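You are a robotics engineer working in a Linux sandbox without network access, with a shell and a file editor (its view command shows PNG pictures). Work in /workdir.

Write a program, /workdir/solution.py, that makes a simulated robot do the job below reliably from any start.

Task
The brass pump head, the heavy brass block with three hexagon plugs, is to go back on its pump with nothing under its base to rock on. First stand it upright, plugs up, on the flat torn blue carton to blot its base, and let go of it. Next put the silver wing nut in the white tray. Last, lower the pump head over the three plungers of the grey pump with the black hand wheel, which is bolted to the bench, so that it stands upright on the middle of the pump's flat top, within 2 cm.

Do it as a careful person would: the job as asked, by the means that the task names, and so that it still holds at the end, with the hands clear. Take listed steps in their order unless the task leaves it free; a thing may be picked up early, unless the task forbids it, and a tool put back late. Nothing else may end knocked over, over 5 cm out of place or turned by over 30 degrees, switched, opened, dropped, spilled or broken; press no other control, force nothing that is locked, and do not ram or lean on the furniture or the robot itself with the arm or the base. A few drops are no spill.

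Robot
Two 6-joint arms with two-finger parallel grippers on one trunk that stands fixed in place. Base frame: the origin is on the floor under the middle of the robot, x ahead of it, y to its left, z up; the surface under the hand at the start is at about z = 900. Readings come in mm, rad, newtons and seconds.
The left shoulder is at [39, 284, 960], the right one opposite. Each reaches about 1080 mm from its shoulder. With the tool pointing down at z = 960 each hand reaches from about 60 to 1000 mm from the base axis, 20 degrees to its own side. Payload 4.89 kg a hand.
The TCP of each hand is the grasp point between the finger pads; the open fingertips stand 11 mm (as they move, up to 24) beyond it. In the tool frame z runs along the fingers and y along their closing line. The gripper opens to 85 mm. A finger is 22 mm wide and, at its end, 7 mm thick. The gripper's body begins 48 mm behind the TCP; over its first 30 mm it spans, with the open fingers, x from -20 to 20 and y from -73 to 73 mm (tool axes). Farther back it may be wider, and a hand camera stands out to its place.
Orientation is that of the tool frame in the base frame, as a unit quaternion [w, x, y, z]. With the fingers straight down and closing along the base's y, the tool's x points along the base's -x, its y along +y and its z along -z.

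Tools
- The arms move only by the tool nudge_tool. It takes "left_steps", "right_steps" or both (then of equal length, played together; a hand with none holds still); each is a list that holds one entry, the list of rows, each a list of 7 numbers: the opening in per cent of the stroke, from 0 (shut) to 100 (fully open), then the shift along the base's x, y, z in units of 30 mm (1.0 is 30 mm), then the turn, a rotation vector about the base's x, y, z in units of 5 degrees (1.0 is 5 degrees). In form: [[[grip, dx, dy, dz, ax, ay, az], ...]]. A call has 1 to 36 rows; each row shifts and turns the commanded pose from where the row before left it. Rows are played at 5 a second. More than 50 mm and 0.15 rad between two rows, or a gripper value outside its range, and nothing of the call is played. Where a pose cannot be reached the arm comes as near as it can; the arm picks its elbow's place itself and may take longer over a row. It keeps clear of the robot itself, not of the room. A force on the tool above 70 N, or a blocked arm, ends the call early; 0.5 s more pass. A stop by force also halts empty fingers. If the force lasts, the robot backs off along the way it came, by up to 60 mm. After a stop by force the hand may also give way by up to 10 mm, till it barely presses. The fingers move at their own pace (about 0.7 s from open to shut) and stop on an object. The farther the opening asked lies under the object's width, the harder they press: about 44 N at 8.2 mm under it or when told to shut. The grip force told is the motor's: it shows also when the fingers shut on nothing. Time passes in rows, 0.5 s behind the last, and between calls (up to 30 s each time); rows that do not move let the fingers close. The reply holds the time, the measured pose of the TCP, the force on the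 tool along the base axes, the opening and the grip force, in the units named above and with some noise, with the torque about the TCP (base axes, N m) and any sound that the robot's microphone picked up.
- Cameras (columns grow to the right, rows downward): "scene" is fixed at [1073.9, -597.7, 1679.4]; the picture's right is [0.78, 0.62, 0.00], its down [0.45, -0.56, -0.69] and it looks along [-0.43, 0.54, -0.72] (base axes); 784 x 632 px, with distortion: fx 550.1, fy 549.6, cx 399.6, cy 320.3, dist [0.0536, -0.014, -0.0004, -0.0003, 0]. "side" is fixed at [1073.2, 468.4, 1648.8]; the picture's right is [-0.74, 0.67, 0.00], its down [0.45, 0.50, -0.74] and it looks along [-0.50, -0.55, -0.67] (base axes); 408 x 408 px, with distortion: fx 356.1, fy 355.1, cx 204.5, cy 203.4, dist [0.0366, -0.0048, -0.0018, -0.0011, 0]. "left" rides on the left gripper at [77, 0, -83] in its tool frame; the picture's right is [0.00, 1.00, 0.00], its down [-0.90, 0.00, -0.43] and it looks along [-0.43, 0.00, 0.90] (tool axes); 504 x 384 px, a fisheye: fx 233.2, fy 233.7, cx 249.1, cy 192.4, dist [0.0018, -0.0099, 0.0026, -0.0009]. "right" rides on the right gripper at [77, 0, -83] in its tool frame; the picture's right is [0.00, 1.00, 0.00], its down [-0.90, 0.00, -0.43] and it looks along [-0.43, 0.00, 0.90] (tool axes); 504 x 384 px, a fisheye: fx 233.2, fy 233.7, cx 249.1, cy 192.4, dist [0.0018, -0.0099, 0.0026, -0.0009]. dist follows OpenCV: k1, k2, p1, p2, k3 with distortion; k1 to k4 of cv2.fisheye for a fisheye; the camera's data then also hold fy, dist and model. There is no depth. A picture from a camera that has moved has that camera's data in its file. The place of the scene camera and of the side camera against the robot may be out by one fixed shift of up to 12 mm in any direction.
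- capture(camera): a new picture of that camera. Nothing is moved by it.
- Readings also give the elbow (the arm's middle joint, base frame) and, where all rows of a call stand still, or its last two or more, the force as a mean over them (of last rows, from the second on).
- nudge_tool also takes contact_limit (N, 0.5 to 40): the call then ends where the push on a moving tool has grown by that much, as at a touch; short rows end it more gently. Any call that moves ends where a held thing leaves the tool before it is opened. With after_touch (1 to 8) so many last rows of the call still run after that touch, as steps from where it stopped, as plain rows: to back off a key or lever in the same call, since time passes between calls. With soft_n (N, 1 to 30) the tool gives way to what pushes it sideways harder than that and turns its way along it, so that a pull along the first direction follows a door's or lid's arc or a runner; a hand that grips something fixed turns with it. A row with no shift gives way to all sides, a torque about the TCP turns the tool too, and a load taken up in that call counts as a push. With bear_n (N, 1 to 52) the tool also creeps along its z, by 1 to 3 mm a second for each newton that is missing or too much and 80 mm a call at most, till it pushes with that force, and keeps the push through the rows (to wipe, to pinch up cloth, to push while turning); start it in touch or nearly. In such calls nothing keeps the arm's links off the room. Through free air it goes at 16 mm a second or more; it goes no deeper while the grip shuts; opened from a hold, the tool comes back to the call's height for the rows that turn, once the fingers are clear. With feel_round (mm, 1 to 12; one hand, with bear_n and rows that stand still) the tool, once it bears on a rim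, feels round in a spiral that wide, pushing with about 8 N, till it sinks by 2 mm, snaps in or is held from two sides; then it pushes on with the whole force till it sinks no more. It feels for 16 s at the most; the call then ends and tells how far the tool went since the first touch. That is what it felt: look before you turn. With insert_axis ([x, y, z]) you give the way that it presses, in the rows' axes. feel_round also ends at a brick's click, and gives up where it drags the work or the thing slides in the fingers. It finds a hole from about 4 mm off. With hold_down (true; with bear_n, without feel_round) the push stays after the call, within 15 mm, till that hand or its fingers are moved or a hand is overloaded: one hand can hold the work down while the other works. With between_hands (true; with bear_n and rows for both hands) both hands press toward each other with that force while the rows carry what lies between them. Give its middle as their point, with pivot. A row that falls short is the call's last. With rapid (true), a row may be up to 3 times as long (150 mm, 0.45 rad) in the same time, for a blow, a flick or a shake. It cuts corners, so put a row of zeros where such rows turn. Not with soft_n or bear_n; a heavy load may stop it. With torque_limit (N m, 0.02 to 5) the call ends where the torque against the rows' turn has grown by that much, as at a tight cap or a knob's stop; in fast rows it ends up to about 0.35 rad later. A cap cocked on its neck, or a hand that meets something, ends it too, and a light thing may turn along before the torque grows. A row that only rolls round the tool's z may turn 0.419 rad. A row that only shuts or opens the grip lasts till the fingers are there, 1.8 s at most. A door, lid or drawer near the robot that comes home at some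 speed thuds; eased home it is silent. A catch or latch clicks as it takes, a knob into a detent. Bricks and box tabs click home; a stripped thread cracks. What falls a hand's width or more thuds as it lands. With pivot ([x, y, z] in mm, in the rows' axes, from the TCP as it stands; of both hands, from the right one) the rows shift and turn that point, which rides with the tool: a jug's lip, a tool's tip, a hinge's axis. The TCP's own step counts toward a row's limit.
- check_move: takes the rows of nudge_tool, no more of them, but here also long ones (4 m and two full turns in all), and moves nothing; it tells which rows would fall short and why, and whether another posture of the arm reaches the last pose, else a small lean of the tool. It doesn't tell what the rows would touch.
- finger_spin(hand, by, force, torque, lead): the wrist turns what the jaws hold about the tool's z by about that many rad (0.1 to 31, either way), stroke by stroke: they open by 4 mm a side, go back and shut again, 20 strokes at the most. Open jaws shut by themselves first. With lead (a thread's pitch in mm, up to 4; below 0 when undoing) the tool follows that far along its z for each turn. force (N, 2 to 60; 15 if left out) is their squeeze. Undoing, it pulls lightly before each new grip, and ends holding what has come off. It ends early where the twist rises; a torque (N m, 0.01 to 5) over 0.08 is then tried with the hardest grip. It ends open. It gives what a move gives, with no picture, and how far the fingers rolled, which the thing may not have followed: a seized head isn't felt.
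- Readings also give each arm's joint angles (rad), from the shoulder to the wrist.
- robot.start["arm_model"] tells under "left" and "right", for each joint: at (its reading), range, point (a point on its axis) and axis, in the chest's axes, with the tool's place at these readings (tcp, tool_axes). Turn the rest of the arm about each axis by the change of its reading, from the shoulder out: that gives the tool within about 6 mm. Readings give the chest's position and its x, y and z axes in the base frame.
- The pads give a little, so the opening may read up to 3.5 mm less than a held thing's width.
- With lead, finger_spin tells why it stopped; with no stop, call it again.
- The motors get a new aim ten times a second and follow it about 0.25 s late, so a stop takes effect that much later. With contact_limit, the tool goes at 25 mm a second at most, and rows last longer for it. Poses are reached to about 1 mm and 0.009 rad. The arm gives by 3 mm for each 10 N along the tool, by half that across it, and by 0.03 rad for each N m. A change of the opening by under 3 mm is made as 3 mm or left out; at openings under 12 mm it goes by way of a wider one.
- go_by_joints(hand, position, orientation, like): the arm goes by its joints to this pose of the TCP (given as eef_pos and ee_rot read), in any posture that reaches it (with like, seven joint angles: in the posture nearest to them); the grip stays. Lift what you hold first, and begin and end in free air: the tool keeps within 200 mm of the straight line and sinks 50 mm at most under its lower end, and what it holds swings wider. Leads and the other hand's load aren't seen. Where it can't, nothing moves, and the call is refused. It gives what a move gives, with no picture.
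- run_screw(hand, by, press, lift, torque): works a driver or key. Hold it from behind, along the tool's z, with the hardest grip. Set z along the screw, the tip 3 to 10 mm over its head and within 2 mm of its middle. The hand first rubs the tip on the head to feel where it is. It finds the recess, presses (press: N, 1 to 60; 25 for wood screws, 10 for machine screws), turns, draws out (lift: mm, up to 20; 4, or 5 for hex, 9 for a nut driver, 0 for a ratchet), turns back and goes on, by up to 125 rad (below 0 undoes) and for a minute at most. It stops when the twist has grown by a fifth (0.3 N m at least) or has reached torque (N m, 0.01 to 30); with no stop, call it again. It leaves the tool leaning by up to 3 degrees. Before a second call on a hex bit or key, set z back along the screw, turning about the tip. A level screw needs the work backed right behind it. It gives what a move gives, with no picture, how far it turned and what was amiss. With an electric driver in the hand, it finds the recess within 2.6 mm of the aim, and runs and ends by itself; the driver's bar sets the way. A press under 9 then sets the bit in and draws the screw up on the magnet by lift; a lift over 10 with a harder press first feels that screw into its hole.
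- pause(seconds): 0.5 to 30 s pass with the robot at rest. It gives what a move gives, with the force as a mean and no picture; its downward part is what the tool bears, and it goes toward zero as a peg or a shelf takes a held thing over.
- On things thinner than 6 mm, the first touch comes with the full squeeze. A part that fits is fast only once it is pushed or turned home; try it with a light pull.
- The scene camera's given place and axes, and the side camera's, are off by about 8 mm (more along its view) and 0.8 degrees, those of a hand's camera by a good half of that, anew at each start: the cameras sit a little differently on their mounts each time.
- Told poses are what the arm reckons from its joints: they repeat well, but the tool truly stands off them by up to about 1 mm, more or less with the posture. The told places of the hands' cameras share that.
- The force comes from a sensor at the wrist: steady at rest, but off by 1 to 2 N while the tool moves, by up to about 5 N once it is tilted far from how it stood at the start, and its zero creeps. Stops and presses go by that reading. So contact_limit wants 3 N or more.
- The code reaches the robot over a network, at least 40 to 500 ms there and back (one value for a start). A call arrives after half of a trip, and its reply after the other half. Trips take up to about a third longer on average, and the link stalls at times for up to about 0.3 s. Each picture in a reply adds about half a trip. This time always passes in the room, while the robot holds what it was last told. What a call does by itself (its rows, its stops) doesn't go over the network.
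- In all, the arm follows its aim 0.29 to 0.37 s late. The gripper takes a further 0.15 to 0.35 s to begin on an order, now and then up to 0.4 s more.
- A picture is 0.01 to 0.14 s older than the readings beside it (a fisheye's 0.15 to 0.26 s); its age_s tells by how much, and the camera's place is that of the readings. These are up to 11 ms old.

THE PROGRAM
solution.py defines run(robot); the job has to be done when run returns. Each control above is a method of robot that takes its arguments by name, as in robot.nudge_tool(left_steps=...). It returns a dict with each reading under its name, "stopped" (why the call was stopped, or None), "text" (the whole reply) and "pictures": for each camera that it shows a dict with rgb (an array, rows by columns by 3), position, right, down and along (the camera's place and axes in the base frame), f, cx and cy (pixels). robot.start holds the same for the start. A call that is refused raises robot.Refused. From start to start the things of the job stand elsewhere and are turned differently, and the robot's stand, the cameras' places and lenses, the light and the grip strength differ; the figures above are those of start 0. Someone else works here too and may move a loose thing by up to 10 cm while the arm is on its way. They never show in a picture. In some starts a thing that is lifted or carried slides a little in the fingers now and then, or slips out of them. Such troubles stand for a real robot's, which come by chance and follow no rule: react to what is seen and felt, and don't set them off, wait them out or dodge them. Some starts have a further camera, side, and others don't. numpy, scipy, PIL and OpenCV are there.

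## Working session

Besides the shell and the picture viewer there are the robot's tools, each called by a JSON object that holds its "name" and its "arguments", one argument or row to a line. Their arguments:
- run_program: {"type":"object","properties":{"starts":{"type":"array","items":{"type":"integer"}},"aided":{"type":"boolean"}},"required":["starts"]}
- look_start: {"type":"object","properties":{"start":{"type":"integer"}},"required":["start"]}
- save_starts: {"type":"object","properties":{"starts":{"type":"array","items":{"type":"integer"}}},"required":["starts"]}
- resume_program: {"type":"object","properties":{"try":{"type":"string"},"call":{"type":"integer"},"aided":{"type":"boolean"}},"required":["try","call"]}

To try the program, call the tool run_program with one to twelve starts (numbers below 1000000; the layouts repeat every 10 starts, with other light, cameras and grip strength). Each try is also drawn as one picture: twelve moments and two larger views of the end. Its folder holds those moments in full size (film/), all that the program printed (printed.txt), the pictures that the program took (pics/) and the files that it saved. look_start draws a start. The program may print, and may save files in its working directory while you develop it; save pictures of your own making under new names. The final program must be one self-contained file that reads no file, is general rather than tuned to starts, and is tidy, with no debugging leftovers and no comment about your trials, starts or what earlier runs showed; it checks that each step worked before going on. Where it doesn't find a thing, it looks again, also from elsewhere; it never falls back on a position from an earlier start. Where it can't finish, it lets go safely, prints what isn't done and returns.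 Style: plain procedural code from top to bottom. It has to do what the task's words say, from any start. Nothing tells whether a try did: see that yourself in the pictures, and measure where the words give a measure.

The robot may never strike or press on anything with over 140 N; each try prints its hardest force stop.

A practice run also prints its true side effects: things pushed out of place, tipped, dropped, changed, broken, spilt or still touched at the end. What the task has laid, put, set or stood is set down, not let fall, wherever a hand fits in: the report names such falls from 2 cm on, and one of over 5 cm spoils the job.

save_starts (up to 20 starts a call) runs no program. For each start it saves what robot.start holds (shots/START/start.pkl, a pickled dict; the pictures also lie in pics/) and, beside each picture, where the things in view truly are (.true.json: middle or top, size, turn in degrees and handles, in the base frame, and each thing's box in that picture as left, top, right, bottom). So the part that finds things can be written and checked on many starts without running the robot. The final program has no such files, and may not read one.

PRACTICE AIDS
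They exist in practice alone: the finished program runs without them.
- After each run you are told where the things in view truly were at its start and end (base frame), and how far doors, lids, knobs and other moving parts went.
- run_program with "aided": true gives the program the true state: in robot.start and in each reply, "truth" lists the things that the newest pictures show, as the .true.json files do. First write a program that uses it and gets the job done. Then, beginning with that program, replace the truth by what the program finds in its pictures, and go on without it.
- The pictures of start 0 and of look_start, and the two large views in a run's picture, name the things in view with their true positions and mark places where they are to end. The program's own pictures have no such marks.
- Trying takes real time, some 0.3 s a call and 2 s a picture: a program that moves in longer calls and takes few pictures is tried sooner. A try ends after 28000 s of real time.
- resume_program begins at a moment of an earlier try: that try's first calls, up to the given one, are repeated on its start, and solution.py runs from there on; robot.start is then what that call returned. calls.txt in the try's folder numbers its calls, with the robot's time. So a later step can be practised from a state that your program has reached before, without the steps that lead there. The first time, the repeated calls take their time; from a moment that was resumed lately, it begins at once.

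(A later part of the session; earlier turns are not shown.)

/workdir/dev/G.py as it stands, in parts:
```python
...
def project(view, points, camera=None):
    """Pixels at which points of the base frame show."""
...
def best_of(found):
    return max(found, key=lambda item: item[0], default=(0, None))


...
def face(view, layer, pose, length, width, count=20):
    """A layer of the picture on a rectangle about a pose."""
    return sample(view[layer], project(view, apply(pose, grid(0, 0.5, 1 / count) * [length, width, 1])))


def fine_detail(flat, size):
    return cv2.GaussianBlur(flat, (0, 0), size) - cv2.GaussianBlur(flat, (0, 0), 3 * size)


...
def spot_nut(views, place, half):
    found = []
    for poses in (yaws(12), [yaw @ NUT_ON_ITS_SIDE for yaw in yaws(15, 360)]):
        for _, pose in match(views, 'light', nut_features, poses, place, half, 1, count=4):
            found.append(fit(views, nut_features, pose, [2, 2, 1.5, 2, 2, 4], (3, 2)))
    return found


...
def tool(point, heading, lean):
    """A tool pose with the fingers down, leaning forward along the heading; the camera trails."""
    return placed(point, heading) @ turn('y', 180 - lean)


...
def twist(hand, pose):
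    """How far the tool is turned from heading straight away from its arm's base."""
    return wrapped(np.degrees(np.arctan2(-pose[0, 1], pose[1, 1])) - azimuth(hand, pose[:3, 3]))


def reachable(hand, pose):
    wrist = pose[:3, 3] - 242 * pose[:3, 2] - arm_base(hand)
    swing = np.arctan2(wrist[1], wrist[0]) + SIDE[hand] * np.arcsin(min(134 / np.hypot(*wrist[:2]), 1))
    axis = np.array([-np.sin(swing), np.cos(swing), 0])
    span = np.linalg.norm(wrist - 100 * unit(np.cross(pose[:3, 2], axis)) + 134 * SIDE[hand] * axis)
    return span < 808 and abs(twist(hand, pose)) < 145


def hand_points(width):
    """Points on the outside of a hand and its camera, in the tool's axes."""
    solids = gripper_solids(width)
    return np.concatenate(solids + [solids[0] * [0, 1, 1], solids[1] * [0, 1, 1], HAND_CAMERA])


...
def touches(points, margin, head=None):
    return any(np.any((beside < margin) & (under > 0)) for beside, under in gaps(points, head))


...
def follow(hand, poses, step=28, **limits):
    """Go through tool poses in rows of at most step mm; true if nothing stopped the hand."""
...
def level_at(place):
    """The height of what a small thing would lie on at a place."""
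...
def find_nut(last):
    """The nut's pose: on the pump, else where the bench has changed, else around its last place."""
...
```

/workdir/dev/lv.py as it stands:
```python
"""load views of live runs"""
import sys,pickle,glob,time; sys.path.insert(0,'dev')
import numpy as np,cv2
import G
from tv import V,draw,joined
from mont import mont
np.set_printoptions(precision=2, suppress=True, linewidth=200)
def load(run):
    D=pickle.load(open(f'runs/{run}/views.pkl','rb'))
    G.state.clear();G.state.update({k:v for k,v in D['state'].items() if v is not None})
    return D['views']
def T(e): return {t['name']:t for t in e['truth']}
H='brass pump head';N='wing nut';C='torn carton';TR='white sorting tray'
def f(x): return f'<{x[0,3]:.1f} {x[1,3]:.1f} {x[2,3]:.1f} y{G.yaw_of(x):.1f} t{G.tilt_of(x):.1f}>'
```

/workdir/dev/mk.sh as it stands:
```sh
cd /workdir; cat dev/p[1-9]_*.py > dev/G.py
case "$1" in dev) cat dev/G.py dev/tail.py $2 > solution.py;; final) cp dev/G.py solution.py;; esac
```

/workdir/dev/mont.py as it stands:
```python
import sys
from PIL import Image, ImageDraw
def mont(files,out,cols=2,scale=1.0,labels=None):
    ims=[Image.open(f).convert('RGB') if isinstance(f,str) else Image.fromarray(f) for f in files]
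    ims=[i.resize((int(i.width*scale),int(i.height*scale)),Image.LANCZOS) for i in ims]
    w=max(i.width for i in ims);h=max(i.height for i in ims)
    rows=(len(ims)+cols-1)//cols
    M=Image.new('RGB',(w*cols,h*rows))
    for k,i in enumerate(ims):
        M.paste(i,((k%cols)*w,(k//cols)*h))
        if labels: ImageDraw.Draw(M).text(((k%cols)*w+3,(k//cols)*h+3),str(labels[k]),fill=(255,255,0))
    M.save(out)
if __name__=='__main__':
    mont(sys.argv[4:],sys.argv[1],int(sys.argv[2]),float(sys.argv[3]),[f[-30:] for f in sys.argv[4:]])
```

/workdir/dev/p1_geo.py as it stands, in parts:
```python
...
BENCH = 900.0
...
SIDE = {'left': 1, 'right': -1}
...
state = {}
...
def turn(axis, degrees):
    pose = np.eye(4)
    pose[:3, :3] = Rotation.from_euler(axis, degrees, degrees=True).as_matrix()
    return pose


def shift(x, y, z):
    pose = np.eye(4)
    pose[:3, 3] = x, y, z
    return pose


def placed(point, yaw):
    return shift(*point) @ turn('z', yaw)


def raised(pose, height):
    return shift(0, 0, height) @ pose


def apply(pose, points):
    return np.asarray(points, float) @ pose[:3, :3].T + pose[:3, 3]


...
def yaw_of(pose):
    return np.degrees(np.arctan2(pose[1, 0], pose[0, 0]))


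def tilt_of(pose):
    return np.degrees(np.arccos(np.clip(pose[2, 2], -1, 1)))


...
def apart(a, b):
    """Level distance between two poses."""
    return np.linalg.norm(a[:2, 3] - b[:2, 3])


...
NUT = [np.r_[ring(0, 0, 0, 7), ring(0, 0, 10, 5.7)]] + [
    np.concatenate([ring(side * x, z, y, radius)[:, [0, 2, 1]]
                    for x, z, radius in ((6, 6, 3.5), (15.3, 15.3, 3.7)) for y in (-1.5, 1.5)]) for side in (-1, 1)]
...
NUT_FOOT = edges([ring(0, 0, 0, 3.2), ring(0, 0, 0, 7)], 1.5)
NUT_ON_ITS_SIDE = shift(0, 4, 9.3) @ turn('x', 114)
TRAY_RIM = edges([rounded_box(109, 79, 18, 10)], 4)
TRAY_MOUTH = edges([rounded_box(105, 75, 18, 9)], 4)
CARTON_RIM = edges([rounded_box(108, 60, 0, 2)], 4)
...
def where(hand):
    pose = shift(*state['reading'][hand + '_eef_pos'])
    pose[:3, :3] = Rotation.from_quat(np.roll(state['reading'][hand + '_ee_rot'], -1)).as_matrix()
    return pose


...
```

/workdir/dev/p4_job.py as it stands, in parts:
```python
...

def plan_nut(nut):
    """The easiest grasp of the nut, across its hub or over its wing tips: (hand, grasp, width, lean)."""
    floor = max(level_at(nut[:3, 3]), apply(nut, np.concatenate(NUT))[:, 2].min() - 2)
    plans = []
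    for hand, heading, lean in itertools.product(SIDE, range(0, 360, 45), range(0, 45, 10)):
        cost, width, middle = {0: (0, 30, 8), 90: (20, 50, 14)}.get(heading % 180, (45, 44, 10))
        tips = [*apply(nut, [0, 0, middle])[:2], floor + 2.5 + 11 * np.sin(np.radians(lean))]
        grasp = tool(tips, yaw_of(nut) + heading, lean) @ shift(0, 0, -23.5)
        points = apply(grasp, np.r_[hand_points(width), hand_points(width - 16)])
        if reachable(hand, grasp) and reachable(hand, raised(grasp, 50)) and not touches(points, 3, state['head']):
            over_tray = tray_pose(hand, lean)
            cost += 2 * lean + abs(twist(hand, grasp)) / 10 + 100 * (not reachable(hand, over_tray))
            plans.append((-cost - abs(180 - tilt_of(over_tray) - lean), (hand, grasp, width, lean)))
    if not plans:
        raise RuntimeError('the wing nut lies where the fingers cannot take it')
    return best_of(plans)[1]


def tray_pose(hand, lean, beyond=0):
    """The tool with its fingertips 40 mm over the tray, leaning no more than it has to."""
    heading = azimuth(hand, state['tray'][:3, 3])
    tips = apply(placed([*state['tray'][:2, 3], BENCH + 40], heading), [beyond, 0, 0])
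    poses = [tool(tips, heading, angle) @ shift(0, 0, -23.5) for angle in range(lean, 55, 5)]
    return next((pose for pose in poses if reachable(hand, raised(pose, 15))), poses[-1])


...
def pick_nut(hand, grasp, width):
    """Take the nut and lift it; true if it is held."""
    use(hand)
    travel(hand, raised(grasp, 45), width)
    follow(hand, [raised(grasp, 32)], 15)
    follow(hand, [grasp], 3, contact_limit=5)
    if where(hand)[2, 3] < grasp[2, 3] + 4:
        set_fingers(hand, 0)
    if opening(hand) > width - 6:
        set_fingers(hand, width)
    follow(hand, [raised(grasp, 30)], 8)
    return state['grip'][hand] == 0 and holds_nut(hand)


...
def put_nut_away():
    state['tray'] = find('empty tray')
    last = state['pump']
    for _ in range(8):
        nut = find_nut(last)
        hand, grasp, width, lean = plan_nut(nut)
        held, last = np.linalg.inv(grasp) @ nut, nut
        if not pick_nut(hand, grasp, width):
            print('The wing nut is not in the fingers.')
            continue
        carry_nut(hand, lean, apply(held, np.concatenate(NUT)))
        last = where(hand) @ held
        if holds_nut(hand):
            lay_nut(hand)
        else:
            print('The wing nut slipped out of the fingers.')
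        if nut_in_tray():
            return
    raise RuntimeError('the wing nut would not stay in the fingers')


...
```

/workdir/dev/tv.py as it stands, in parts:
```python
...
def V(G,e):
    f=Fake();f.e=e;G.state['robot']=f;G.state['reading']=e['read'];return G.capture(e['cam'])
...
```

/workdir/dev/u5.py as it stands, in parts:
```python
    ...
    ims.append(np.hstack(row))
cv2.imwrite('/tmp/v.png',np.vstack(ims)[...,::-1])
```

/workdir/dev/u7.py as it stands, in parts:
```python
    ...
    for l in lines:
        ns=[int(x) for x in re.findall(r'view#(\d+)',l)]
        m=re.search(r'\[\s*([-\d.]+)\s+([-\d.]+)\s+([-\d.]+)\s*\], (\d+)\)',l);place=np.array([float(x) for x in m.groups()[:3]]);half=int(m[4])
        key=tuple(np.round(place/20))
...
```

```bash
cd /workdir && python - <<'EOF'
p='dev/p4_job.py';s=open(p).read()
a=s.index('def plan_nut(nut):');b=s.index("def tray_pose(")
s=s[:a]+'''def crowding(place, width):
    """How much detail the close looks show where the open fingertips would come down about a place."""
    pads = [place @ shift(0, side * (width / 2 + 3), 0) for side in (-1, 1)]
    return max(min(np.abs(fine_detail(face(view, 'light', pad, 44, 24, 40), 1.5))[8:-8, 8:-8].mean()
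                   for view in state['nut views']) for pad in pads)


def plan_nut(nut, missed):
    """The easiest grasp of the nut that is unlike the missed ones: (hand, grasp, width, lean)."""
    floor = max(level_at(nut[:3, 3]), apply(nut, np.concatenate(NUT))[:, 2].min() - 2)
    plans = []
    for hand, heading, lean in itertools.product(SIDE, range(0, 360, 45), range(0, 45, 10)):
        cost, width, middle = NUT_GRASPS[heading % 180]
        tips = [*apply(nut, [0, 0, middle])[:2], floor + 2.5 + 11 * np.sin(np.radians(lean))]
        grasp = tool(tips, yaw_of(nut) + heading, lean) @ shift(0, 0, -23.5)
        points = apply(grasp, np.r_[hand_points(width), hand_points(width - 16)])
        if reachable(hand, grasp) and reachable(hand, raised(grasp, 50)) and not touches(points, 3, state['head']):
            over_tray = tray_pose(hand, lean)
            cost += 2 * lean + abs(twist(hand, grasp)) / 10 + 100 * (not reachable(hand, over_tray))
            cost += 60 * sum(apart(grasp, other) < 15 and abs(grasp[:3, 1] @ other[:3, 1]) > 0.9 for other in missed)
            cost += 400 * (floor < BENCH + 20) * crowding(placed(tips, yaw_of(nut) + heading), width)
            plans.append((-cost - abs(180 - tilt_of(over_tray) - lean), (hand, grasp, width, lean)))
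    if not plans:
        raise RuntimeError('the wing nut lies where the fingers cannot take it')
    return best_of(plans)[1]


'''+s[b:]
s=s.replace('''    follow(hand, [grasp], 3, contact_limit=5)
    if where(hand)[2, 3] < grasp[2, 3] + 4:
''','''    if not follow(hand, [grasp], 3, contact_limit=5):
        follow(hand, [raised(where(hand), 1.5)])
    if where(hand)[2, 3] < grasp[2, 3] + 9:
''')
s=s.replace('''    last = state['pump']
    for _ in range(8):
        nut = find_nut(last)
        hand, grasp, width, lean = plan_nut(nut)
        held, last = np.linalg.inv(grasp) @ nut, nut
        if not pick_nut(hand, grasp, width):
            print('The wing nut is not in the fingers.')
''','''    last, missed = state['pump'], []
    for _ in range(8):
        last = find_nut(last)
        hand, grasp, width, lean = plan_nut(last, missed)
        held = np.linalg.inv(grasp) @ last
        if not pick_nut(hand, grasp, width):
            print('The wing nut is not in the fingers.')
            missed.append(grasp)
''')
open(p,'w').write(s)
p='dev/p1_geo.py';s=open(p).read()
s=s.replace('''NUT_ON_ITS_SIDE = shift(0, 4, 9.3) @ turn('x', 114)
''','''NUT_ON_ITS_SIDE = shift(0, 4, 9.3) @ turn('x', 114)
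NUT_GRASPS = {0: (0, 30, 8), 45: (45, 44, 10), 90: (20, 50, 14), 135: (45, 44, 10)}  # heading: cost, width, height
''')
open(p,'w').write(s)
EOF
cat > dev/inj.txt <<'EOF'
[[('nut',60)],[('nut',85)],[('nut',120)],[('nut',200)],[('tray',70)],[('nut',280)]]
EOF
sh dev/mk.sh dev dev/inj.py
```

```text
(no output)
```

{"name": "run_program", "arguments": {
  "starts": [120,125,126,127,128,129],
  "aided": true
}}

```text
start 120: the program ran to its end; ended at 351 s after 124 calls; force stops 0; side effects: none; picture: runs/016_start120/film.png
truly, at the start (base frame, mm): brass pump head middle [550.0, 150.0, 924.0], turned -90.0 degrees; torn carton middle [860.0, -331.0, 908.0], turned -4.0 degrees; wing nut middle [799.0, 107.0, 992.0], turned -90.0 degrees; white sorting tray middle [425.0, -48.0, 909.0], turned -169.0 degrees; pump deck top [790.0, 160.0, 982.0], turned -90.0 degrees; valve plug middle [550.0, 180.0, 951.0], turned -90.0 degrees; valve plug middle [550.0, 150.0, 951.0], turned -90.0 degrees; valve plug middle [550.0, 120.0, 951.0], turned -90.0 degrees; left pump plunger middle [790.0, 190.0, 987.0], slid to -0.0 (shut -4.0, open 4.0); middle pump plunger middle [790.0, 160.0, 991.0], slid to 3.5 (shut -4.0, open 4.0); worn oil seal middle [790.0, 190.0, 984.0], turned -90.0 degrees; worn oil seal middle [790.0, 160.0, 984.0], turned -40.0 degrees; worn oil seal middle [790.0, 130.0, 984.0], turned 10.0 degrees; right pump plunger middle [790.0, 130.0, 984.0], slid to -3.5 (shut -4.0, open 4.0); pump hand wheel middle [790.0, 246.0, 948.0], turned to 0.0 degrees (shut 0.0, open 360.0); large o-ring middle [669.0, -136.0, 901.0], turned 20.0 degrees
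truly, at the end (base frame, mm): brass pump head middle [790.0, 160.0, 1006.0], turned -90.0 degrees; torn carton middle [859.0, -331.0, 908.0], turned -4.0 degrees; wing nut middle [426.0, -48.0, 914.0], turned -52.0 degrees; white sorting tray middle [425.0, -48.0, 909.0], turned -169.0 degrees; pump deck top [790.0, 160.0, 982.0], turned -90.0 degrees; shop rag middle [449.0, 679.0, 914.0], its own corners [[465.0, 745.0, 901.0], [487.0, 596.0, 903.0], [424.0, 612.0, 917.0], [423.0, 714.0, 901.0]], 42% lying open
truly, parts that move: left pump plunger slides from -4 (shut) to 4 (open) mm: -0 at the start, -0 to -0 on the way, -0 at the end; middle pump plunger slides from -4 (shut) to 4 (open) mm: 3.5 at the start, 3.5 to 3.5 on the way, 3.5 at the end; right pump plunger slides from -4 (shut) to 4 (open) mm: -3.5 at the start, -3.5 to -3.5 on the way, -3.5 at the end; pump hand wheel turns from 0 (shut) to 360 (open) degrees: 0 at the start, 0 to 0 on the way, 0 at the end; torn carton flap turns from 0 (shut) to 120 (open) degrees: 2.4 at the start, 2.4 to 3 on the way, 2.4 at the end
Done: blotting the pump head on the carton
The wing nut slipped out of the fingers.
Done: putting the wing nut in the tray
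Done: seating the pump head on the pump

start 125: the program ran to its end; ended at 746 s after 343 calls; force stops 1, the hardest at 75 N; side effects: oil cup was pushed out of place; sort tray was pushed out of place; small o ring was pushed out of place; small o ring is still touched; picture: runs/016_start125/film.png
truly, at the start (base frame, mm): brass pump head middle [450.0, 100.0, 924.0], turned -90.0 degrees; torn carton middle [858.0, -383.0, 907.0], turned -156.0 degrees; wing nut middle [699.0, 57.0, 992.0], turned -90.0 degrees; white sorting tray middle [424.0, -339.0, 909.0], turned 113.0 degrees; pump deck top [690.0, 110.0, 982.0], turned -90.0 degrees; valve plug middle [450.0, 130.0, 951.0], turned -90.0 degrees; valve plug middle [450.0, 100.0, 951.0], turned -90.0 degrees; valve plug middle [450.0, 70.0, 951.0], turned -90.0 degrees; left pump plunger middle [690.0, 140.0, 987.0], slid to -0.0 (shut -4.0, open 4.0); middle pump plunger middle [690.0, 110.0, 991.0], slid to 3.5 (shut -4.0, open 4.0); worn oil seal middle [690.0, 140.0, 984.0], turned -90.0 degrees; worn oil seal middle [690.0, 110.0, 984.0], turned -40.0 degrees; worn oil seal middle [690.0, 80.0, 984.0], turned 10.0 degrees; right pump plunger middle [690.0, 80.0, 984.0], slid to -3.5 (shut -4.0, open 4.0); water seal middle [580.0, -331.0, 902.0], turned 10.0 degrees; scuffed brass spacer middle [602.0, -299.0, 904.0], turned -70.0 degrees
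truly, at the end (base frame, mm): brass pump head middle [862.0, -376.0, 936.0], turned 112.0 degrees; torn carton middle [859.0, -384.0, 907.0], turned -156.0 degrees; wing nut middle [672.0, -139.0, 908.0], turned 167.0 degrees; white sorting tray middle [655.0, -644.0, 909.0], turned -24.0 degrees; pump deck top [690.0, 110.0, 982.0], turned -90.0 degrees; small o-ring middle [380.0, 516.0, 1189.0], turned 44.0 degrees; shop rag middle [349.0, 629.0, 914.0], its own corners [[365.0, 695.0, 901.0], [387.0, 546.0, 903.0], [324.0, 562.0, 917.0], [323.0, 664.0, 901.0]], 42% lying open; seal carrier middle [650.0, -500.0, 906.0], turned -70.0 degrees; water seal middle [580.0, -331.0, 902.0], turned 10.0 degrees; water seal middle [599.0, -342.0, 902.0], turned -50.0 degrees; task lamp button middle [670.0, 705.0, 912.0], slid to -0.0 (shut 0.0, open 3.0); water seal middle [625.0, -353.0, 902.0], turned -90.0 degrees; nail brush middle [720.0, 510.0, 917.0], turned -80.0 degrees
truly, parts that move: left pump plunger slides from -4 (shut) to 4 (open) mm: -0 at the start, -0 to -0 on the way, -0 at the end; middle pump plunger slides from -4 (shut) to 4 (open) mm: 3.5 at the start, 3.5 to 3.5 on the way, 3.5 at the end; right pump plunger slides from -4 (shut) to 4 (open) mm: -3.5 at the start, -3.5 to -3.5 on the way, -3.5 at the end; pump hand wheel turns from 0 (shut) to 360 (open) degrees: 0 at the start, 0 to 0 on the way, 0 at the end; task lamp button slides from 0 (shut) to 3 (open) mm: -0 at the start, -0 to -0 on the way, -0 at the end; torn carton flap turns from 0 (shut) to 120 (open) degrees: -0 at the start, -6 to -0 on the way, -6 at the end; top right spares cabinet drawer slides from 0 (shut) to 125 (open) mm: 0 at the start, 0 to 0 on the way, 0 at the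 end; middle right spares cabinet drawer slides from 0 (shut) to 125 (open) mm: 0 at the start, 0 to 0 on the way, 0 at the end
Done: blotting the pump head on the carton
The wing nut slipped out of the fingers.
The wing nut is not in the fingers.
Stopped, as the right hand was stopped on its way: stopped in row 10 (right hand): the force on the tool passed its limit at 75 N (the readings are from after the stop); the commanded pose is now the measured one. Not done: putting the wing nut in the tray; seating the pump head on the pump

start 126: the program ran to its end; ended at 317 s after 121 calls; force stops 0; side effects: none; picture: runs/016_start126/film.png
truly, at the start (base frame, mm): brass pump head middle [500.0, 200.0, 924.0], turned -90.0 degrees; torn carton middle [892.0, -26.0, 907.0], turned 26.0 degrees; wing nut middle [749.0, 157.0, 992.0], turned -90.0 degrees; white sorting tray middle [541.0, -285.0, 909.0], turned 100.0 degrees; pump deck top [740.0, 210.0, 982.0], turned -90.0 degrees; valve plug middle [500.0, 230.0, 951.0], turned -90.0 degrees; valve plug middle [500.0, 200.0, 951.0], turned -90.0 degrees; valve plug middle [500.0, 170.0, 951.0], turned -90.0 degrees; left pump plunger middle [740.0, 240.0, 987.0], slid to -0.0 (shut -4.0, open 4.0); large o-ring middle [619.0, -86.0, 901.0], turned 20.0 degrees; middle pump plunger middle [740.0, 210.0, 991.0], slid to 3.5 (shut -4.0, open 4.0); worn oil seal middle [740.0, 240.0, 984.0], turned -90.0 degrees; worn oil seal middle [740.0, 210.0, 984.0], turned -40.0 degrees; large o-ring middle [627.0, -63.0, 902.0], turned -70.0 degrees; large o-ring middle [636.0, -65.0, 901.0], turned 0.0 degrees; water seal middle [630.0, -231.0, 902.0], turned 10.0 degrees
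truly, at the end (base frame, mm): brass pump head middle [740.0, 209.0, 1006.0], turned -90.0 degrees; torn carton middle [891.0, -26.0, 907.0], turned 26.0 degrees; wing nut middle [541.0, -284.0, 914.0], turned -81.0 degrees; white sorting tray middle [541.0, -285.0, 909.0], turned 100.0 degrees; pump deck top [740.0, 210.0, 982.0], turned -90.0 degrees
truly, parts that move: left pump plunger slides from -4 (shut) to 4 (open) mm: -0 at the start, -0 to -0 on the way, -0 at the end; middle pump plunger slides from -4 (shut) to 4 (open) mm: 3.5 at the start, 3.5 to 3.5 on the way, 3.5 at the end; right pump plunger slides from -4 (shut) to 4 (open) mm: -3.5 at the start, -3.5 to -3.5 on the way, -3.5 at the end; pump hand wheel turns from 0 (shut) to 360 (open) degrees: 0 at the start, 0 to 0 on the way, 0 at the end; torn carton flap turns from 0 (shut) to 120 (open) degrees: -0 at the start, -6.1 to -0 on the way, -5.6 at the end; middle left spares cabinet drawer slides from 0 (shut) to 125 (open) mm: 0 at the start, 0 to 0 on the way, 0 at the end; top left spares cabinet drawer slides from 0 (shut) to 125 (open) mm: 0 at the start, 0 to 0 on the way, 0 at the end; top second spares cabinet drawer slides from 0 (shut) to 125 (open) mm: 0 at the start, 0 to 0 on the way, 0 at the end
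Done: blotting the pump head on the carton
The wing nut slipped out of the fingers.
Done: putting the wing nut in the tray
Done: seating the pump head on the pump

start 127: the program ran to its end; ended at 365 s after 132 calls; force stops 0; side effects: none; picture: runs/016_start127/film.png
truly, at the start (base frame, mm): brass pump head middle [450.0, 200.0, 924.0], turned -90.0 degrees; torn carton middle [859.0, 37.0, 907.0], turned 11.0 degrees; wing nut middle [686.0, 163.0, 992.0], turned -3.0 degrees; white sorting tray middle [361.0, -50.0, 909.0], turned -73.0 degrees; pump deck top [690.0, 210.0, 982.0], turned -90.0 degrees; left pump plunger middle [690.0, 240.0, 987.0], slid to -0.0 (shut -4.0, open 4.0); worn oil seal middle [690.0, 240.0, 984.0], turned -90.0 degrees; valve plug middle [450.0, 230.0, 951.0], turned -90.0 degrees; middle pump plunger middle [690.0, 210.0, 991.0], slid to 3.5 (shut -4.0, open 4.0); worn oil seal middle [690.0, 210.0, 984.0], turned -40.0 degrees; valve plug middle [450.0, 200.0, 951.0], turned -90.0 degrees; pump hand wheel middle [690.0, 296.0, 948.0], turned to 0.0 degrees (shut 0.0, open 360.0); worn oil seal middle [690.0, 180.0, 984.0], turned 10.0 degrees; right pump plunger middle [690.0, 180.0, 984.0], slid to -3.5 (shut -4.0, open 4.0); valve plug middle [450.0, 170.0, 951.0], turned -90.0 degrees; large o-ring middle [569.0, -86.0, 901.0], turned 20.0 degrees
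truly, at the end (base frame, mm): brass pump head middle [690.0, 209.0, 1006.0], turned -90.0 degrees; torn carton middle [858.0, 37.0, 907.0], turned 11.0 degrees; wing nut middle [361.0, -51.0, 914.0], turned 122.0 degrees; white sorting tray middle [361.0, -50.0, 909.0], turned -73.0 degrees; pump deck top [690.0, 210.0, 982.0], turned -90.0 degrees; shop rag middle [349.0, 729.0, 914.0], its own corners [[365.0, 795.0, 901.0], [387.0, 646.0, 903.0], [324.0, 662.0, 917.0], [323.0, 764.0, 901.0]], 42% lying open; steel dip cup middle [705.0, -550.0, 925.0], turned -90.0 degrees; seal carrier middle [650.0, -400.0, 906.0], turned -70.0 degrees; nail brush middle [720.0, 610.0, 917.0], turned -80.0 degrees
truly, parts that move: left pump plunger slides from -4 (shut) to 4 (open) mm: -0 at the start, -0 to -0 on the way, -0 at the end; middle pump plunger slides from -4 (shut) to 4 (open) mm: 3.5 at the start, 3.5 to 3.5 on the way, 3.5 at the end; pump hand wheel turns from 0 (shut) to 360 (open) degrees: 0 at the start, 0 to 0 on the way, 0 at the end; right pump plunger slides from -4 (shut) to 4 (open) mm: -3.5 at the start, -3.5 to -3.5 on the way, -3.5 at the end; torn carton flap turns from 0 (shut) to 120 (open) degrees: -0 at the start, -6.1 to -0 on the way, -6.1 at the end; top left spares cabinet drawer slides from 0 (shut) to 125 (open) mm: 0 at the start, 0 to 0 on the way, 0 at the end; middle left spares cabinet drawer slides from 0 (shut) to 125 (open) mm: 0 at the start, 0 to 0 on the way, 0 at the end; bottom left spares cabinet drawer slides from 0 (shut) to 125 (open) mm: 0 at the start, 0 to 0 on the way, 0 at the end
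Done: blotting the pump head on the carton
The wing nut slipped out of the fingers.
Done: putting the wing nut in the tray
Done: seating the pump head on the pump

start 128: the program ran to its end; ended at 397 s after 141 calls; force stops 0; side effects: none; picture: runs/016_start128/film.png
truly, at the start (base frame, mm): brass pump head middle [500.0, 150.0, 924.0], turned -90.0 degrees; torn carton middle [865.0, -219.0, 907.0], turned -154.0 degrees; wing nut middle [749.0, 107.0, 992.0], turned -90.0 degrees; white sorting tray middle [515.0, -186.0, 909.0], turned 16.0 degrees; pump deck top [740.0, 160.0, 982.0], turned -90.0 degrees; valve plug middle [500.0, 180.0, 951.0], turned -90.0 degrees; valve plug middle [500.0, 150.0, 951.0], turned -90.0 degrees; valve plug middle [500.0, 120.0, 951.0], turned -90.0 degrees; large o-ring middle [619.0, -136.0, 901.0], turned 20.0 degrees; large o-ring middle [627.0, -113.0, 902.0], turned -70.0 degrees; middle pump plunger middle [740.0, 160.0, 991.0], slid to 3.5 (shut -4.0, open 4.0); left pump plunger middle [740.0, 190.0, 987.0], slid to -0.0 (shut -4.0, open 4.0); large o-ring middle [636.0, -115.0, 901.0], turned 0.0 degrees; worn oil seal middle [740.0, 160.0, 984.0], turned -40.0 degrees; worn oil seal middle [740.0, 190.0, 984.0], turned -90.0 degrees; worn oil seal middle [740.0, 130.0, 984.0], turned 10.0 degrees
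truly, at the end (base frame, mm): brass pump head middle [740.0, 160.0, 1006.0], turned -90.0 degrees; torn carton middle [866.0, -220.0, 907.0], turned -154.0 degrees; wing nut middle [518.0, -190.0, 909.0], turned -152.0 degrees; white sorting tray middle [515.0, -186.0, 909.0], turned 16.0 degrees; pump deck top [740.0, 160.0, 982.0], turned -90.0 degrees; shop rag middle [399.0, 679.0, 914.0], its own corners [[415.0, 745.0, 901.0], [437.0, 596.0, 903.0], [374.0, 612.0, 917.0], [373.0, 714.0, 901.0]], 42% lying open; seal carrier middle [700.0, -450.0, 906.0], turned -70.0 degrees
truly, parts that move: middle pump plunger slides from -4 (shut) to 4 (open) mm: 3.5 at the start, 3.5 to 3.5 on the way, 3.5 at the end; left pump plunger slides from -4 (shut) to 4 (open) mm: -0 at the start, -0 to -0 on the way, -0 at the end; right pump plunger slides from -4 (shut) to 4 (open) mm: -3.5 at the start, -3.5 to -3.5 on the way, -3.5 at the end; pump hand wheel turns from 0 (shut) to 360 (open) degrees: 0 at the start, 0 to 0 on the way, 0 at the end; torn carton flap turns from 0 (shut) to 120 (open) degrees: -0 at the start, -6.1 to -0 on the way, -6.1 at the end
Done: blotting the pump head on the carton
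The wing nut slipped out of the fingers.
Done: putting the wing nut in the tray
The pump head slipped out of the fingers.
Done: seating the pump head on the pump

start 129: the program ran to its end; ended at 408 s after 157 calls; force stops 0; side effects: small o ring was pushed out of place; picture: runs/016_start129/film.png
truly, at the start (base frame, mm): brass pump head middle [550.0, 100.0, 924.0], turned -90.0 degrees; torn carton middle [878.0, -352.0, 907.0], turned -36.0 degrees; wing nut middle [799.0, 57.0, 992.0], turned -90.0 degrees; white sorting tray middle [588.0, -358.0, 909.0], turned 99.0 degrees; pump deck top [790.0, 110.0, 982.0], turned -90.0 degrees; valve plug middle [550.0, 130.0, 951.0], turned -90.0 degrees; valve plug middle [550.0, 100.0, 951.0], turned -90.0 degrees; valve plug middle [550.0, 70.0, 951.0], turned -90.0 degrees; large o-ring middle [669.0, -186.0, 901.0], turned 20.0 degrees; water seal middle [680.0, -331.0, 902.0], turned 10.0 degrees; large o-ring middle [677.0, -163.0, 902.0], turned -70.0 degrees; scuffed brass spacer middle [701.0, -300.0, 904.0], turned -70.0 degrees; large o-ring middle [686.0, -165.0, 901.0], turned 0.0 degrees; water seal middle [699.0, -342.0, 902.0], turned -50.0 degrees; oil seal middle [720.0, -273.0, 902.0], turned -90.0 degrees; back-up washer middle [721.0, -183.0, 901.0], turned -90.0 degrees
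truly, at the end (base frame, mm): brass pump head middle [790.0, 110.0, 1006.0], turned -90.0 degrees; torn carton middle [878.0, -351.0, 907.0], turned -36.0 degrees; wing nut middle [808.0, -117.0, 910.0], turned 106.0 degrees; white sorting tray middle [588.0, -358.0, 909.0], turned 99.0 degrees; pump deck top [790.0, 110.0, 982.0], turned -90.0 degrees; shop rag middle [449.0, 629.0, 914.0], its own corners [[465.0, 695.0, 901.0], [487.0, 546.0, 903.0], [424.0, 562.0, 917.0], [423.0, 664.0, 901.0]], 42% lying open; small o-ring middle [599.0, -357.0, 911.0], turned -173.0 degrees
truly, parts that move: left pump plunger slides from -4 (shut) to 4 (open) mm: -0 at the start, -0 to -0 on the way, -0 at the end; middle pump plunger slides from -4 (shut) to 4 (open) mm: 3.5 at the start, 3.5 to 3.5 on the way, 3.5 at the end; pump hand wheel turns from 0 (shut) to 360 (open) degrees: 0 at the start, 0 to 0 on the way, 0 at the end; right pump plunger slides from -4 (shut) to 4 (open) mm: -3.5 at the start, -3.5 to -3.5 on the way, -3.5 at the end; torn carton flap turns from 0 (shut) to 120 (open) degrees: -0 at the start, -6.1 to -0 on the way, -6.1 at the end
Done: blotting the pump head on the carton
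The wing nut slipped out of the fingers.
The wing nut is not in the fingers.
Done: putting the wing nut in the tray
Done: seating the pump head on the pump
```

```bash
cd /workdir && sed -n '/INJECT (/,$p' runs/016_start125/log.txt | cut -c1-260 | head -70; echo; sed -n '/INJECT (/,$p' runs/016_start129/log.txt | cut -c1-260 | head -42
```

```text
 192.8 INJECT ('nut', 280) at [ 689.8 -178.   962.1]
 192.8    follow right <687.5 -248.2 962.5 y-128.0 t179.8> off 224.3 w 0.0 F [0.3, 0.3, -0.1] the held thing left the tool
 194.2 carry_nut(right, 0, arr(240, 3)) -> False [0.0]
 197.8    TRUE wing nut [672.0, -139.0, 908.0] y167.0 t133
 197.8 spot_tray(view#27, [ 424.3 -340.2  898.5], 130) -> ((0.88, <424.7 -340.4 898.6 y113.0 t0.0>), (0.85, <424.5 -342.0 896.1 y112.9 t0.0>), (0.06, <319.0 -346.4 900.0 y-0.4 t0.0>)) [0.2]
 197.8 find(tray, <424.3 -340.2 898.5 y112.9 t0.0>) -> <424.7 -340.4 898.6 y113.0 t0.0> [0.3]
 197.8 contents 0.028
 200.9 contents 0.029
 205.4 contents 0.028
 205.4 nut_in_tray() -> False [0.3]
 213.9 newcomers -> ([ 676.  -144.1  908. ], [ 650.  -112.1  908. ]) [0.2]
 228.7 spot_nut((view#34, view#35, view#36), [ 676.  -144.1  900. ], 28) -> ((0.63, <669.4 -148.6 911.9 y166.3 t122.6>), (0.60, <689.4 -156.5 909.8 y-49.2 t112.8>), (0.59, <686.2 -149.4 912.4 y-28.5 t118.2>)) [1.0]
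 228.7 look_for_nut([ 676.  -144.1  908. ], 28) -> None [1.1]
 240.2 spot_nut((view#37, view#38, view#39), [ 650.  -112.1  900. ], 28) -> ((0.59, <634.0 -125.8 901.4 y49.6 t5.0>), (0.56, <635.1 -133.9 901.2 y135.1 t1.6>), (0.56, <647.0 -119.1 899.0 y-2.4 t2.0>)) [1.0]
 240.2 look_for_nut([ 650.  -112.1  908. ], 28) -> <634.0 -125.8 901.4 y49.6 t5.0> [1.2]
 240.2 plan_nut(<634.0 -125.8 901.4 y49.6 t5.0>, ()) -> (left, <634.6 -124.7 926.0 y139.6 t180.0>, 50, 0) [0.1]
 265.0 pick_nut(left, <634.6 -124.7 926.0 y139.6 t180.0>, 50) -> True [0.0]
 265.0 detour([ 634.9 -124.5], [ 447.6 -388.2], 34) -> (552.56, -103.15) [0.0]
 269.6 spot_tray(view#40, [ 424.7 -340.4  898.6], 130) -> ((0.82, <423.5 -341.3 897.1 y112.6 t0.0>), (0.81, <424.1 -339.2 898.9 y112.8 t0.0>), (0.36, <354.3 -376.7 901.2 y112.5 t0.0>)) [0.3]
 269.6 detour([ 447.5 -388.9], [ 423.5 -341.3], 34) -> (428.50, -353.90) [0.0]
 271.8 carry_nut(left, 0, arr(240, 3)) -> True [0.3]
 276.0    follow left <424.0 -341.2 930.7 y116.0 t179.9> off 11.2 w 6.0 F [0.1, -0.2, 0.8] stopped in row 18 (left hand): the force on the tool changed by as much as was asked; the commanded pose now lies on the row's line, as far along as the tool got
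 293.3    TRUE white sorting tray [422.0, -340.0, 909.0] y113.0 t0
 293.3 spot_tray(view#41, [ 423.5 -341.3  897.1], 130) -> ((0.88, <423.0 -340.9 898.5 y112.9 t0.0>), (0.67, <420.0 -342.0 901.3 y112.9 t0.0>), (0.08, <319.2 -274.2 900.0 y-0.3 t0.0>)) [0.3]
 293.3 find(tray, <423.5 -341.3 897.1 y112.6 t0.0>) -> <423.0 -340.9 898.5 y112.9 t0.0> [0.4]
 293.3 contents 0.030
 296.6 contents 0.029
 301.1 contents 0.028
 301.1 nut_in_tray() -> False [0.4]
 309.6 newcomers -> ([ 340.7 -325.4  908. ], [ 462.7 -383.4  908. ]) [0.2]
 325.2 spot_nut((view#48, view#49, view#50), [ 340.7 -325.4  900. ], 28) -> ((0.52, <364.5 -313.2 912.4 y75.1 t112.6>), (0.50, <369.0 -301.3 900.5 y9.0 t2.8>), (0.48, <373.1 -341.3 907.9 y-74.2 t106.6>)) [0.9]
 325.2 look_for_nut([ 340.7 -325.4  908. ], 28) -> None [1.0]
 336.9 spot_nut((view#51, view#52, view#53), [ 462.7 -383.4  900. ], 28) -> ((0.60, <475.8 -371.1 910.9 y-106.1 t113.9>), (0.55, <444.5 -390.0 899.1 y22.8 t0.9>), (0.45, <468.4 -357.1 901.3 y108.1 t1.8>)) [0.9]
 336.9 look_for_nut([ 462.7 -383.4  908. ], 28) -> <475.8 -371.1 910.9 y-106.1 t113.9> [1.0]
 336.9 plan_nut(<475.8 -371.1 910.9 y-106.1 t113.9>, ()) -> (right, <468.8 -369.1 930.0 y-106.1 t180.0>, 30, 0) [0.1]
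 349.4 pick_nut(right, <468.8 -369.1 930.0 y-106.1 t180.0>, 30) -> False [0.0]
 358.0    TRUE white sorting tray [409.0, -438.0, 909.0] y111.0 t0
 358.0 newcomers -> ([ 453.8 -437.1  908. ], [ 423.8 -383.1  908. ], [ 397.8 -497.1  908. ], [ 343.8 -395.1  908. ], [ 363.8 -481.1  908. ]) [0.2]
 373.8 spot_nut((view#58, view#59, view#60), [ 453.8 -437.1  900. ], 28) -> ((0.57, <439.3 -419.5 904.0 y110.8 t1.9>), (0.51, <453.1 -452.8 902.8 y110.0 t2.8>), (0.49, <449.4 -444.4 899.8 y107.0 t4.6>)) [1.1]
 373.8 look_for_nut([ 453.8 -437.1  908. ], 28) -> <439.3 -419.5 904.0 y110.8 t1.9> [1.2]
 373.8 plan_nut(<439.3 -419.5 904.0 y110.8 t1.9>, (<468.8 -369.1 930.0 y-106.1 t180.0>)) -> (right, <439.3 -419.2 927.8 y110.8 t180.0>, 30, 0) [0.1]
 389.5 pick_nut(right, <439.3 -419.2 927.8 y110.8 t180.0>, 30) -> True [0.0]
 389.5 detour([ 438.9 -418.6], [ 476.7 -329.2], 34) -> (443.90, -383.60) [0.0]
 393.1    TRUE white sorting tray [491.0, -365.0, 938.0] y-168.0 t0
 393.1 spot_tray(view#61, [ 423.  -340.9  898.5], 130) -> ((0.54, <501.6 -375.1 900.0 y11.8 t0.0>), (0.22, <465.4 -387.7 898.0 y100.2 t0.0>), (0.21, <536.9 -368.5 898.9 y94.3 t0.0>)) [0.3]
 393.1 detour([ 477.  -328.5], [ 476.7 -329.2], 34) -> [ 476.9 -328.9] [0.0]
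 394.9    TRUE white sorting tray [491.0, -366.0, 938.0] y-168.0 t0
 394.9 spot_tray(view#62, [ 423.  -340.9  898.5], 130) -> ((0.46, <501.9 -376.6 899.0 y11.7 t0.0>), (0.44, <505.1 -388.9 899.8 y12.0 t0.0>), (0.36, <485.9 -381.4 898.4 y105.4 t0.0>)) [0.3]
 394.9 detour([ 476.8 -329.4], [ 452.3 -334.6], 34) -> [ 464.6 -332. ] [0.0]
 397.3    TRUE white sorting tray [467.0, -371.0, 994.0] y-168.0 t0
 397.3 spot_tray(view#63, [ 423.  -340.9  898.5], 130) -> ((0.44, <479.5 -408.4 899.4 y100.4 t0.0>), (0.37, <505.7 -435.0 899.8 y11.7 t0.0>), (0.36, <487.9 -423.2 899.8 y101.8 t0.0>)) [0.4]
 397.3 detour([ 452.8 -334.7], [ 476.7 -329.2], 34) -> [ 464.8 -332. ] [0.0]
 399.8    TRUE white sorting tray [491.0, -366.0, 938.0] y-168.0 t0
 399.8 spot_tray(view#64, [ 423.  -340.9  898.5], 130) -> ((0.52, <501.1 -375.5 900.2 y11.9 t0.0>), (0.41, <504.5 -388.2 900.4 y11.9 t0.0>), (0.26, <482.3 -383.0 900.5 y102.0 t0.0>)) [0.3]
 399.8 detour([ 476.8 -329.4], [ 423.  -340.9], 34) -> [ 449.9 -335.2] [0.0]
 402.8    TRUE white sorting tray [437.0, -377.0, 1055.0] y-168.0 t0
 402.8 spot_tray(view#65, [ 423.  -340.9  898.5], 130) -> ((0.50, <475.9 -401.6 900.3 y101.3 t0.0>), (0.47, <486.9 -452.7 899.4 y102.2 t0.0>), (0.47, <373.6 -363.8 901.1 y102.3 t0.0>)) [0.3]
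 402.8 detour([ 422.6 -340.5], [ 476.7 -329.2], 34) -> [ 449.7 -334.9] [0.0]
 405.8    TRUE white sorting tray [491.0, -366.0, 938.0] y-168.0 t0
 405.8 spot_tray(view#66, [ 423.  -340.9  898.5], 130) -> ((0.57, <496.9 -376.6 899.7 y12.1 t0.0>), (0.44, <504.5 -388.0 900.4 y12.0 t0.0>), (0.24, <536.1 -368.4 899.2 y95.1 t0.0>)) [0.3]
 405.8 carry_nut(right, 0, arr(240, 3)) -> False [2.0]
 410.6    follow right <477.2 -329.4 928.3 y-167.7 t179.9> off 12.8 w 2.8 F [-0.1, 0.2, 0.0] stopped in row 19 (right hand): the force on the tool changed by as much as was asked; the commanded pose now lies on the row's line, as far along as the tool got
 416.3    TRUE white sorting tray [492.0, -368.0, 909.0] y-168.0 t0
 416.3 spot_tray(view#67, [ 496.9 -376.6  899.7], 130) -> ((0.82, <492.1 -368.8 898.9 y11.9 t0.0>), (0.82, <491.6 -370.2 896.9 y11.6 t0.0>), (0.33, <367.8 -403.3 900.3 y83.4 t0.0>)) [0.4]
 416.3 find(tray, <496.9 -376.6 899.7 y12.1 t0.0>) -> <492.1 -368.8 898.9 y11.9 t0.0> [0.4]
 416.3 contents 0.023
 419.6 contents 0.040
 424.1 contents 0.040
 424.1 nut_in_tray() -> False [0.5]
 432.8 newcomers -> ([ 524.8 -327.4  908. ], [ 452.8 -409.4  908. ], [ 536.8 -395.4  908. ], [ 440.8 -351.4  908. ], [ 386.8 -349.4  908. ]) [0.2]

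 197.2 INJECT ('nut', 200) at [ 791.6 -107.3  962.6]
 197.2    follow left <767.7 -160.5 963.1 y105.1 t170.4> off 281.7 w 0.0 F [-0.4, 0.0, 0.6] the held thing left the tool
 198.8 carry_nut(left, 0, arr(240, 3)) -> False [0.1]
 212.6    TRUE wing nut [808.0, -117.0, 910.0] y106.0 t180
 212.6 spot_tray(view#25, [ 587.7 -358.5  899.1], 130) -> ((0.82, <587.5 -358.6 898.9 y99.3 t0.0>), (0.79, <587.1 -359.1 895.1 y99.3 t0.0>), (0.40, <458.6 -420.2 900.5 y85.3 t0.0>)) [0.3]
 212.6 find(tray, <587.7 -358.5 899.1 y99.0 t0.0>) -> <587.5 -358.6 898.9 y99.3 t0.0> [0.3]
 212.6 contents 0.020
 216.2 contents 0.043
 221.1 contents 0.022
 221.1 nut_in_tray() -> False [0.4]
 229.9 newcomers -> ([ 803.5 -108.9  908. ]) [0.2]
 247.4 spot_nut((view#32, view#33, view#34), [ 803.5 -108.9  900. ], 28) -> ((0.52, <808.5 -116.4 899.4 y117.4 t2.9>), (0.49, <816.5 -127.4 898.4 y140.4 t4.6>), (0.46, <808.3 -115.6 906.8 y75.2 t116.0>)) [0.9]
 247.4 look_for_nut([ 803.5 -108.9  908. ], 28) -> None [1.1]
 260.1 spot_nut((view#35, view#36, view#37), [ 769.5 -164.9  900. ], 65) -> ((0.59, <748.7 -125.9 895.3 y0.6 t2.7>), (0.58, <783.2 -150.3 899.0 y142.2 t2.2>), (0.56, <735.0 -125.1 896.4 y24.2 t3.7>)) [1.3]
 260.1 look_for_nut([ 769.5 -164.9  935.7], 65) -> <748.7 -125.9 895.3 y0.6 t2.7> [1.4]
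 260.1 plan_nut(<748.7 -125.9 895.3 y0.6 t2.7>, ()) -> (right, <749.0 -125.8 926.0 y-179.4 t180.0>, 30, 0) [0.1]
 270.9    follow right <749.0 -125.7 933.8 y-179.2 t179.8> off 7.8 w 29.5 F [0.2, 0.0, 1.8] stopped in row 11 (right hand): the force on the tool changed by as much as was asked; the commanded pose now lies on the row's line, as far along as the tool got
 276.1 pick_nut(right, <749.0 -125.8 926.0 y-179.4 t180.0>, 30) -> False [0.0]
 285.2 newcomers -> ([ 806.7 -113.9  908. ]) [0.2]
 302.7 spot_nut((view#42, view#43, view#44), [ 806.7 -113.9  900. ], 28) -> ((0.48, <807.9 -115.4 899.8 y106.8 t0.8>), (0.47, <775.7 -139.9 914.6 y133.1 t118.6>), (0.46, <808.2 -115.1 906.9 y75.2 t119.1>)) [1.0]
 302.7 look_for_nut([ 806.7 -113.9  908. ], 28) -> None [1.1]
 315.1 spot_nut((view#45, view#46, view#47), [ 748.7 -125.9  900. ], 65) -> ((0.66, <748.4 -126.5 898.0 y-1.8 t4.4>), (0.62, <734.0 -134.4 896.7 y107.0 t1.4>), (0.60, <694.8 -167.3 903.8 y-103.7 t113.5>)) [1.2]
 315.1 look_for_nut([ 748.7 -125.9  895.3], 65) -> <748.4 -126.5 898.0 y-1.8 t4.4> [1.3]
 315.1 plan_nut(<748.4 -126.5 898.0 y-1.8 t4.4>, (<749.0 -125.8 926.0 y-179.4 t180.0>)) -> (right, <748.6 -125.4 926.0 y-91.8 t180.0>, 50, 0) [0.1]
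 329.1 pick_nut(right, <748.6 -125.4 926.0 y-91.8 t180.0>, 50) -> True [0.0]
 329.1 detour([ 748.4 -126.1], [ 642.1 -352.2], 34) -> (722.13, -192.19) [0.0]
 332.8 spot_tray(view#48, [ 587.5 -358.6  898.9], 130) -> ((0.86, <587.8 -357.9 899.5 y99.1 t0.0>), (0.74, <586.7 -357.0 897.5 y99.7 t0.0>), (0.38, <584.7 -326.7 901.5 y92.7 t0.0>)) [0.3]
 332.8 detour([ 642.8 -351.7], [ 587.8 -357.9], 34) -> [ 615.3 -354.8] [0.0]
 335.4 carry_nut(right, 0, arr(240, 3)) -> True [0.3]
 340.0    follow right <587.3 -357.9 929.8 y-173.0 t179.7> off 10.3 w 1.6 F [0.6, 0.2, 0.4] stopped in row 19 (right hand): the force on the tool changed by as much as was asked; the commanded pose now lies on the row's line, as far along as the tool got
 345.9 spot_tray(view#49, [ 587.8 -357.9  899.5], 130) -> ((0.81, <587.6 -358.5 899.3 y99.1 t0.0>), (0.78, <587.1 -359.8 896.4 y99.1 t0.0>), (0.37, <593.3 -393.5 899.9 y99.9 t0.0>)) [0.3]
 345.9 find(tray, <587.8 -357.9 899.5 y99.1 t0.0>) -> <587.6 -358.5 899.3 y99.1 t0.0> [0.3]
 345.9 contents 0.092
 345.9 nut_in_tray() -> True [0.3]
 350.1 spot_head(view#50, [ 869.2 -347.4  911.6], 130) -> ((0.85, <869.3 -349.4 911.5 y52.1 t3.6>), (0.84, <869.2 -349.4 911.4 y52.0 t3.6>)) [0.3]
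 350.1 find(pump head, <869.2 -347.4 911.6 y52.1 t4.8>) -> <869.3 -349.4 911.5 y52.1 t3.6> [0.4]
 350.1 take_head(((0, <790.1 110.2 982.3 y89.9 t0.0>), (60, <790.1 110.2 982.3 y-90.1 t0.0>))) -> (right, <0.0 0.0 53.0 y180.0 t150.0>, <790.1 110.2 982.3 y89.9 t0.0>) [0.4]
 356.2 sight_deck(right, <0.0 0.0 53.0 y180.0 t150.0>, <790.1 110.2 982.3 y89.9 t0.0>) -> <789.9 111.9 982.0 y89.8 t0.0> [0.1]
 362.4 track_head(view#52, <869.3 -349.4 911.5 y52.1 t3.6>) -> (0.84, <868.7 -347.7 912.7 y52.1 t4.1>) [0.3]
 370.1    TRUE brass pump head [869.0, -350.0, 937.0] y-128.0 t4
 370.1 track_head(view#53, <868.7 -347.7 912.7 y52.1 t4.1>) -> (0.81, <869.1 -348.3 913.2 y51.9 t4.2>) [0.2]
 372.7    TRUE brass pump head [869.0, -353.0, 965.0] y-128.0 t4
```

```bash
cd /workdir && cat > dev/u9.py <<'EOF'
from lv import *
import re
rows=[]
for d in sorted(glob.glob('runs/01[56]_*')):
    lines=[l for l in open(d+'/log.txt') if 'spot_nut((' in l]
    L=load(d[5:]);done=set()
    for l in lines:
        ns=[int(x) for x in re.findall(r'view#(\d+)',l)]
        tr=[T(L[n]).get(N) for n in ns];tr=[t for t in tr if t]
        if not tr: continue
        c=np.array(tr[0]['centre'])
        m=re.search(r'\[\s*([-\d.]+)\s+([-\d.]+)\s+([-\d.]+)\s*\], (\d+)\)',l);place=np.array([float(x) for x in m.groups()[:3]])
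        if tuple(c) in done or np.linalg.norm(place[:2]-c[:2])>40: continue
        done.add(tuple(c))
        ims=[]
        for n in ns:
            v=V(G,L[n]);p=np.int32(G.project(v,c));im=np.pad(v['rgb'],((45,45),(45,45),(0,0)))[p[1]:p[1]+90,p[0]:p[0]+90]
            ims.append(cv2.resize(im,(160,160),interpolation=cv2.INTER_CUBIC))
        r=np.hstack(ims);cv2.putText(r,f"{d[5:]} t{tr[0]['tilt']}",(2,12),0,.45,(255,255,0),1);rows.append(r)
while len(rows)%3: rows.append(rows[0]*0)
cv2.imwrite('/tmp/v.png',np.vstack([np.hstack(rows[i:i+3]) for i in range(0,len(rows),3)])[...,::-1])
EOF
python dev/u9.py
```

```text
(no output)
```

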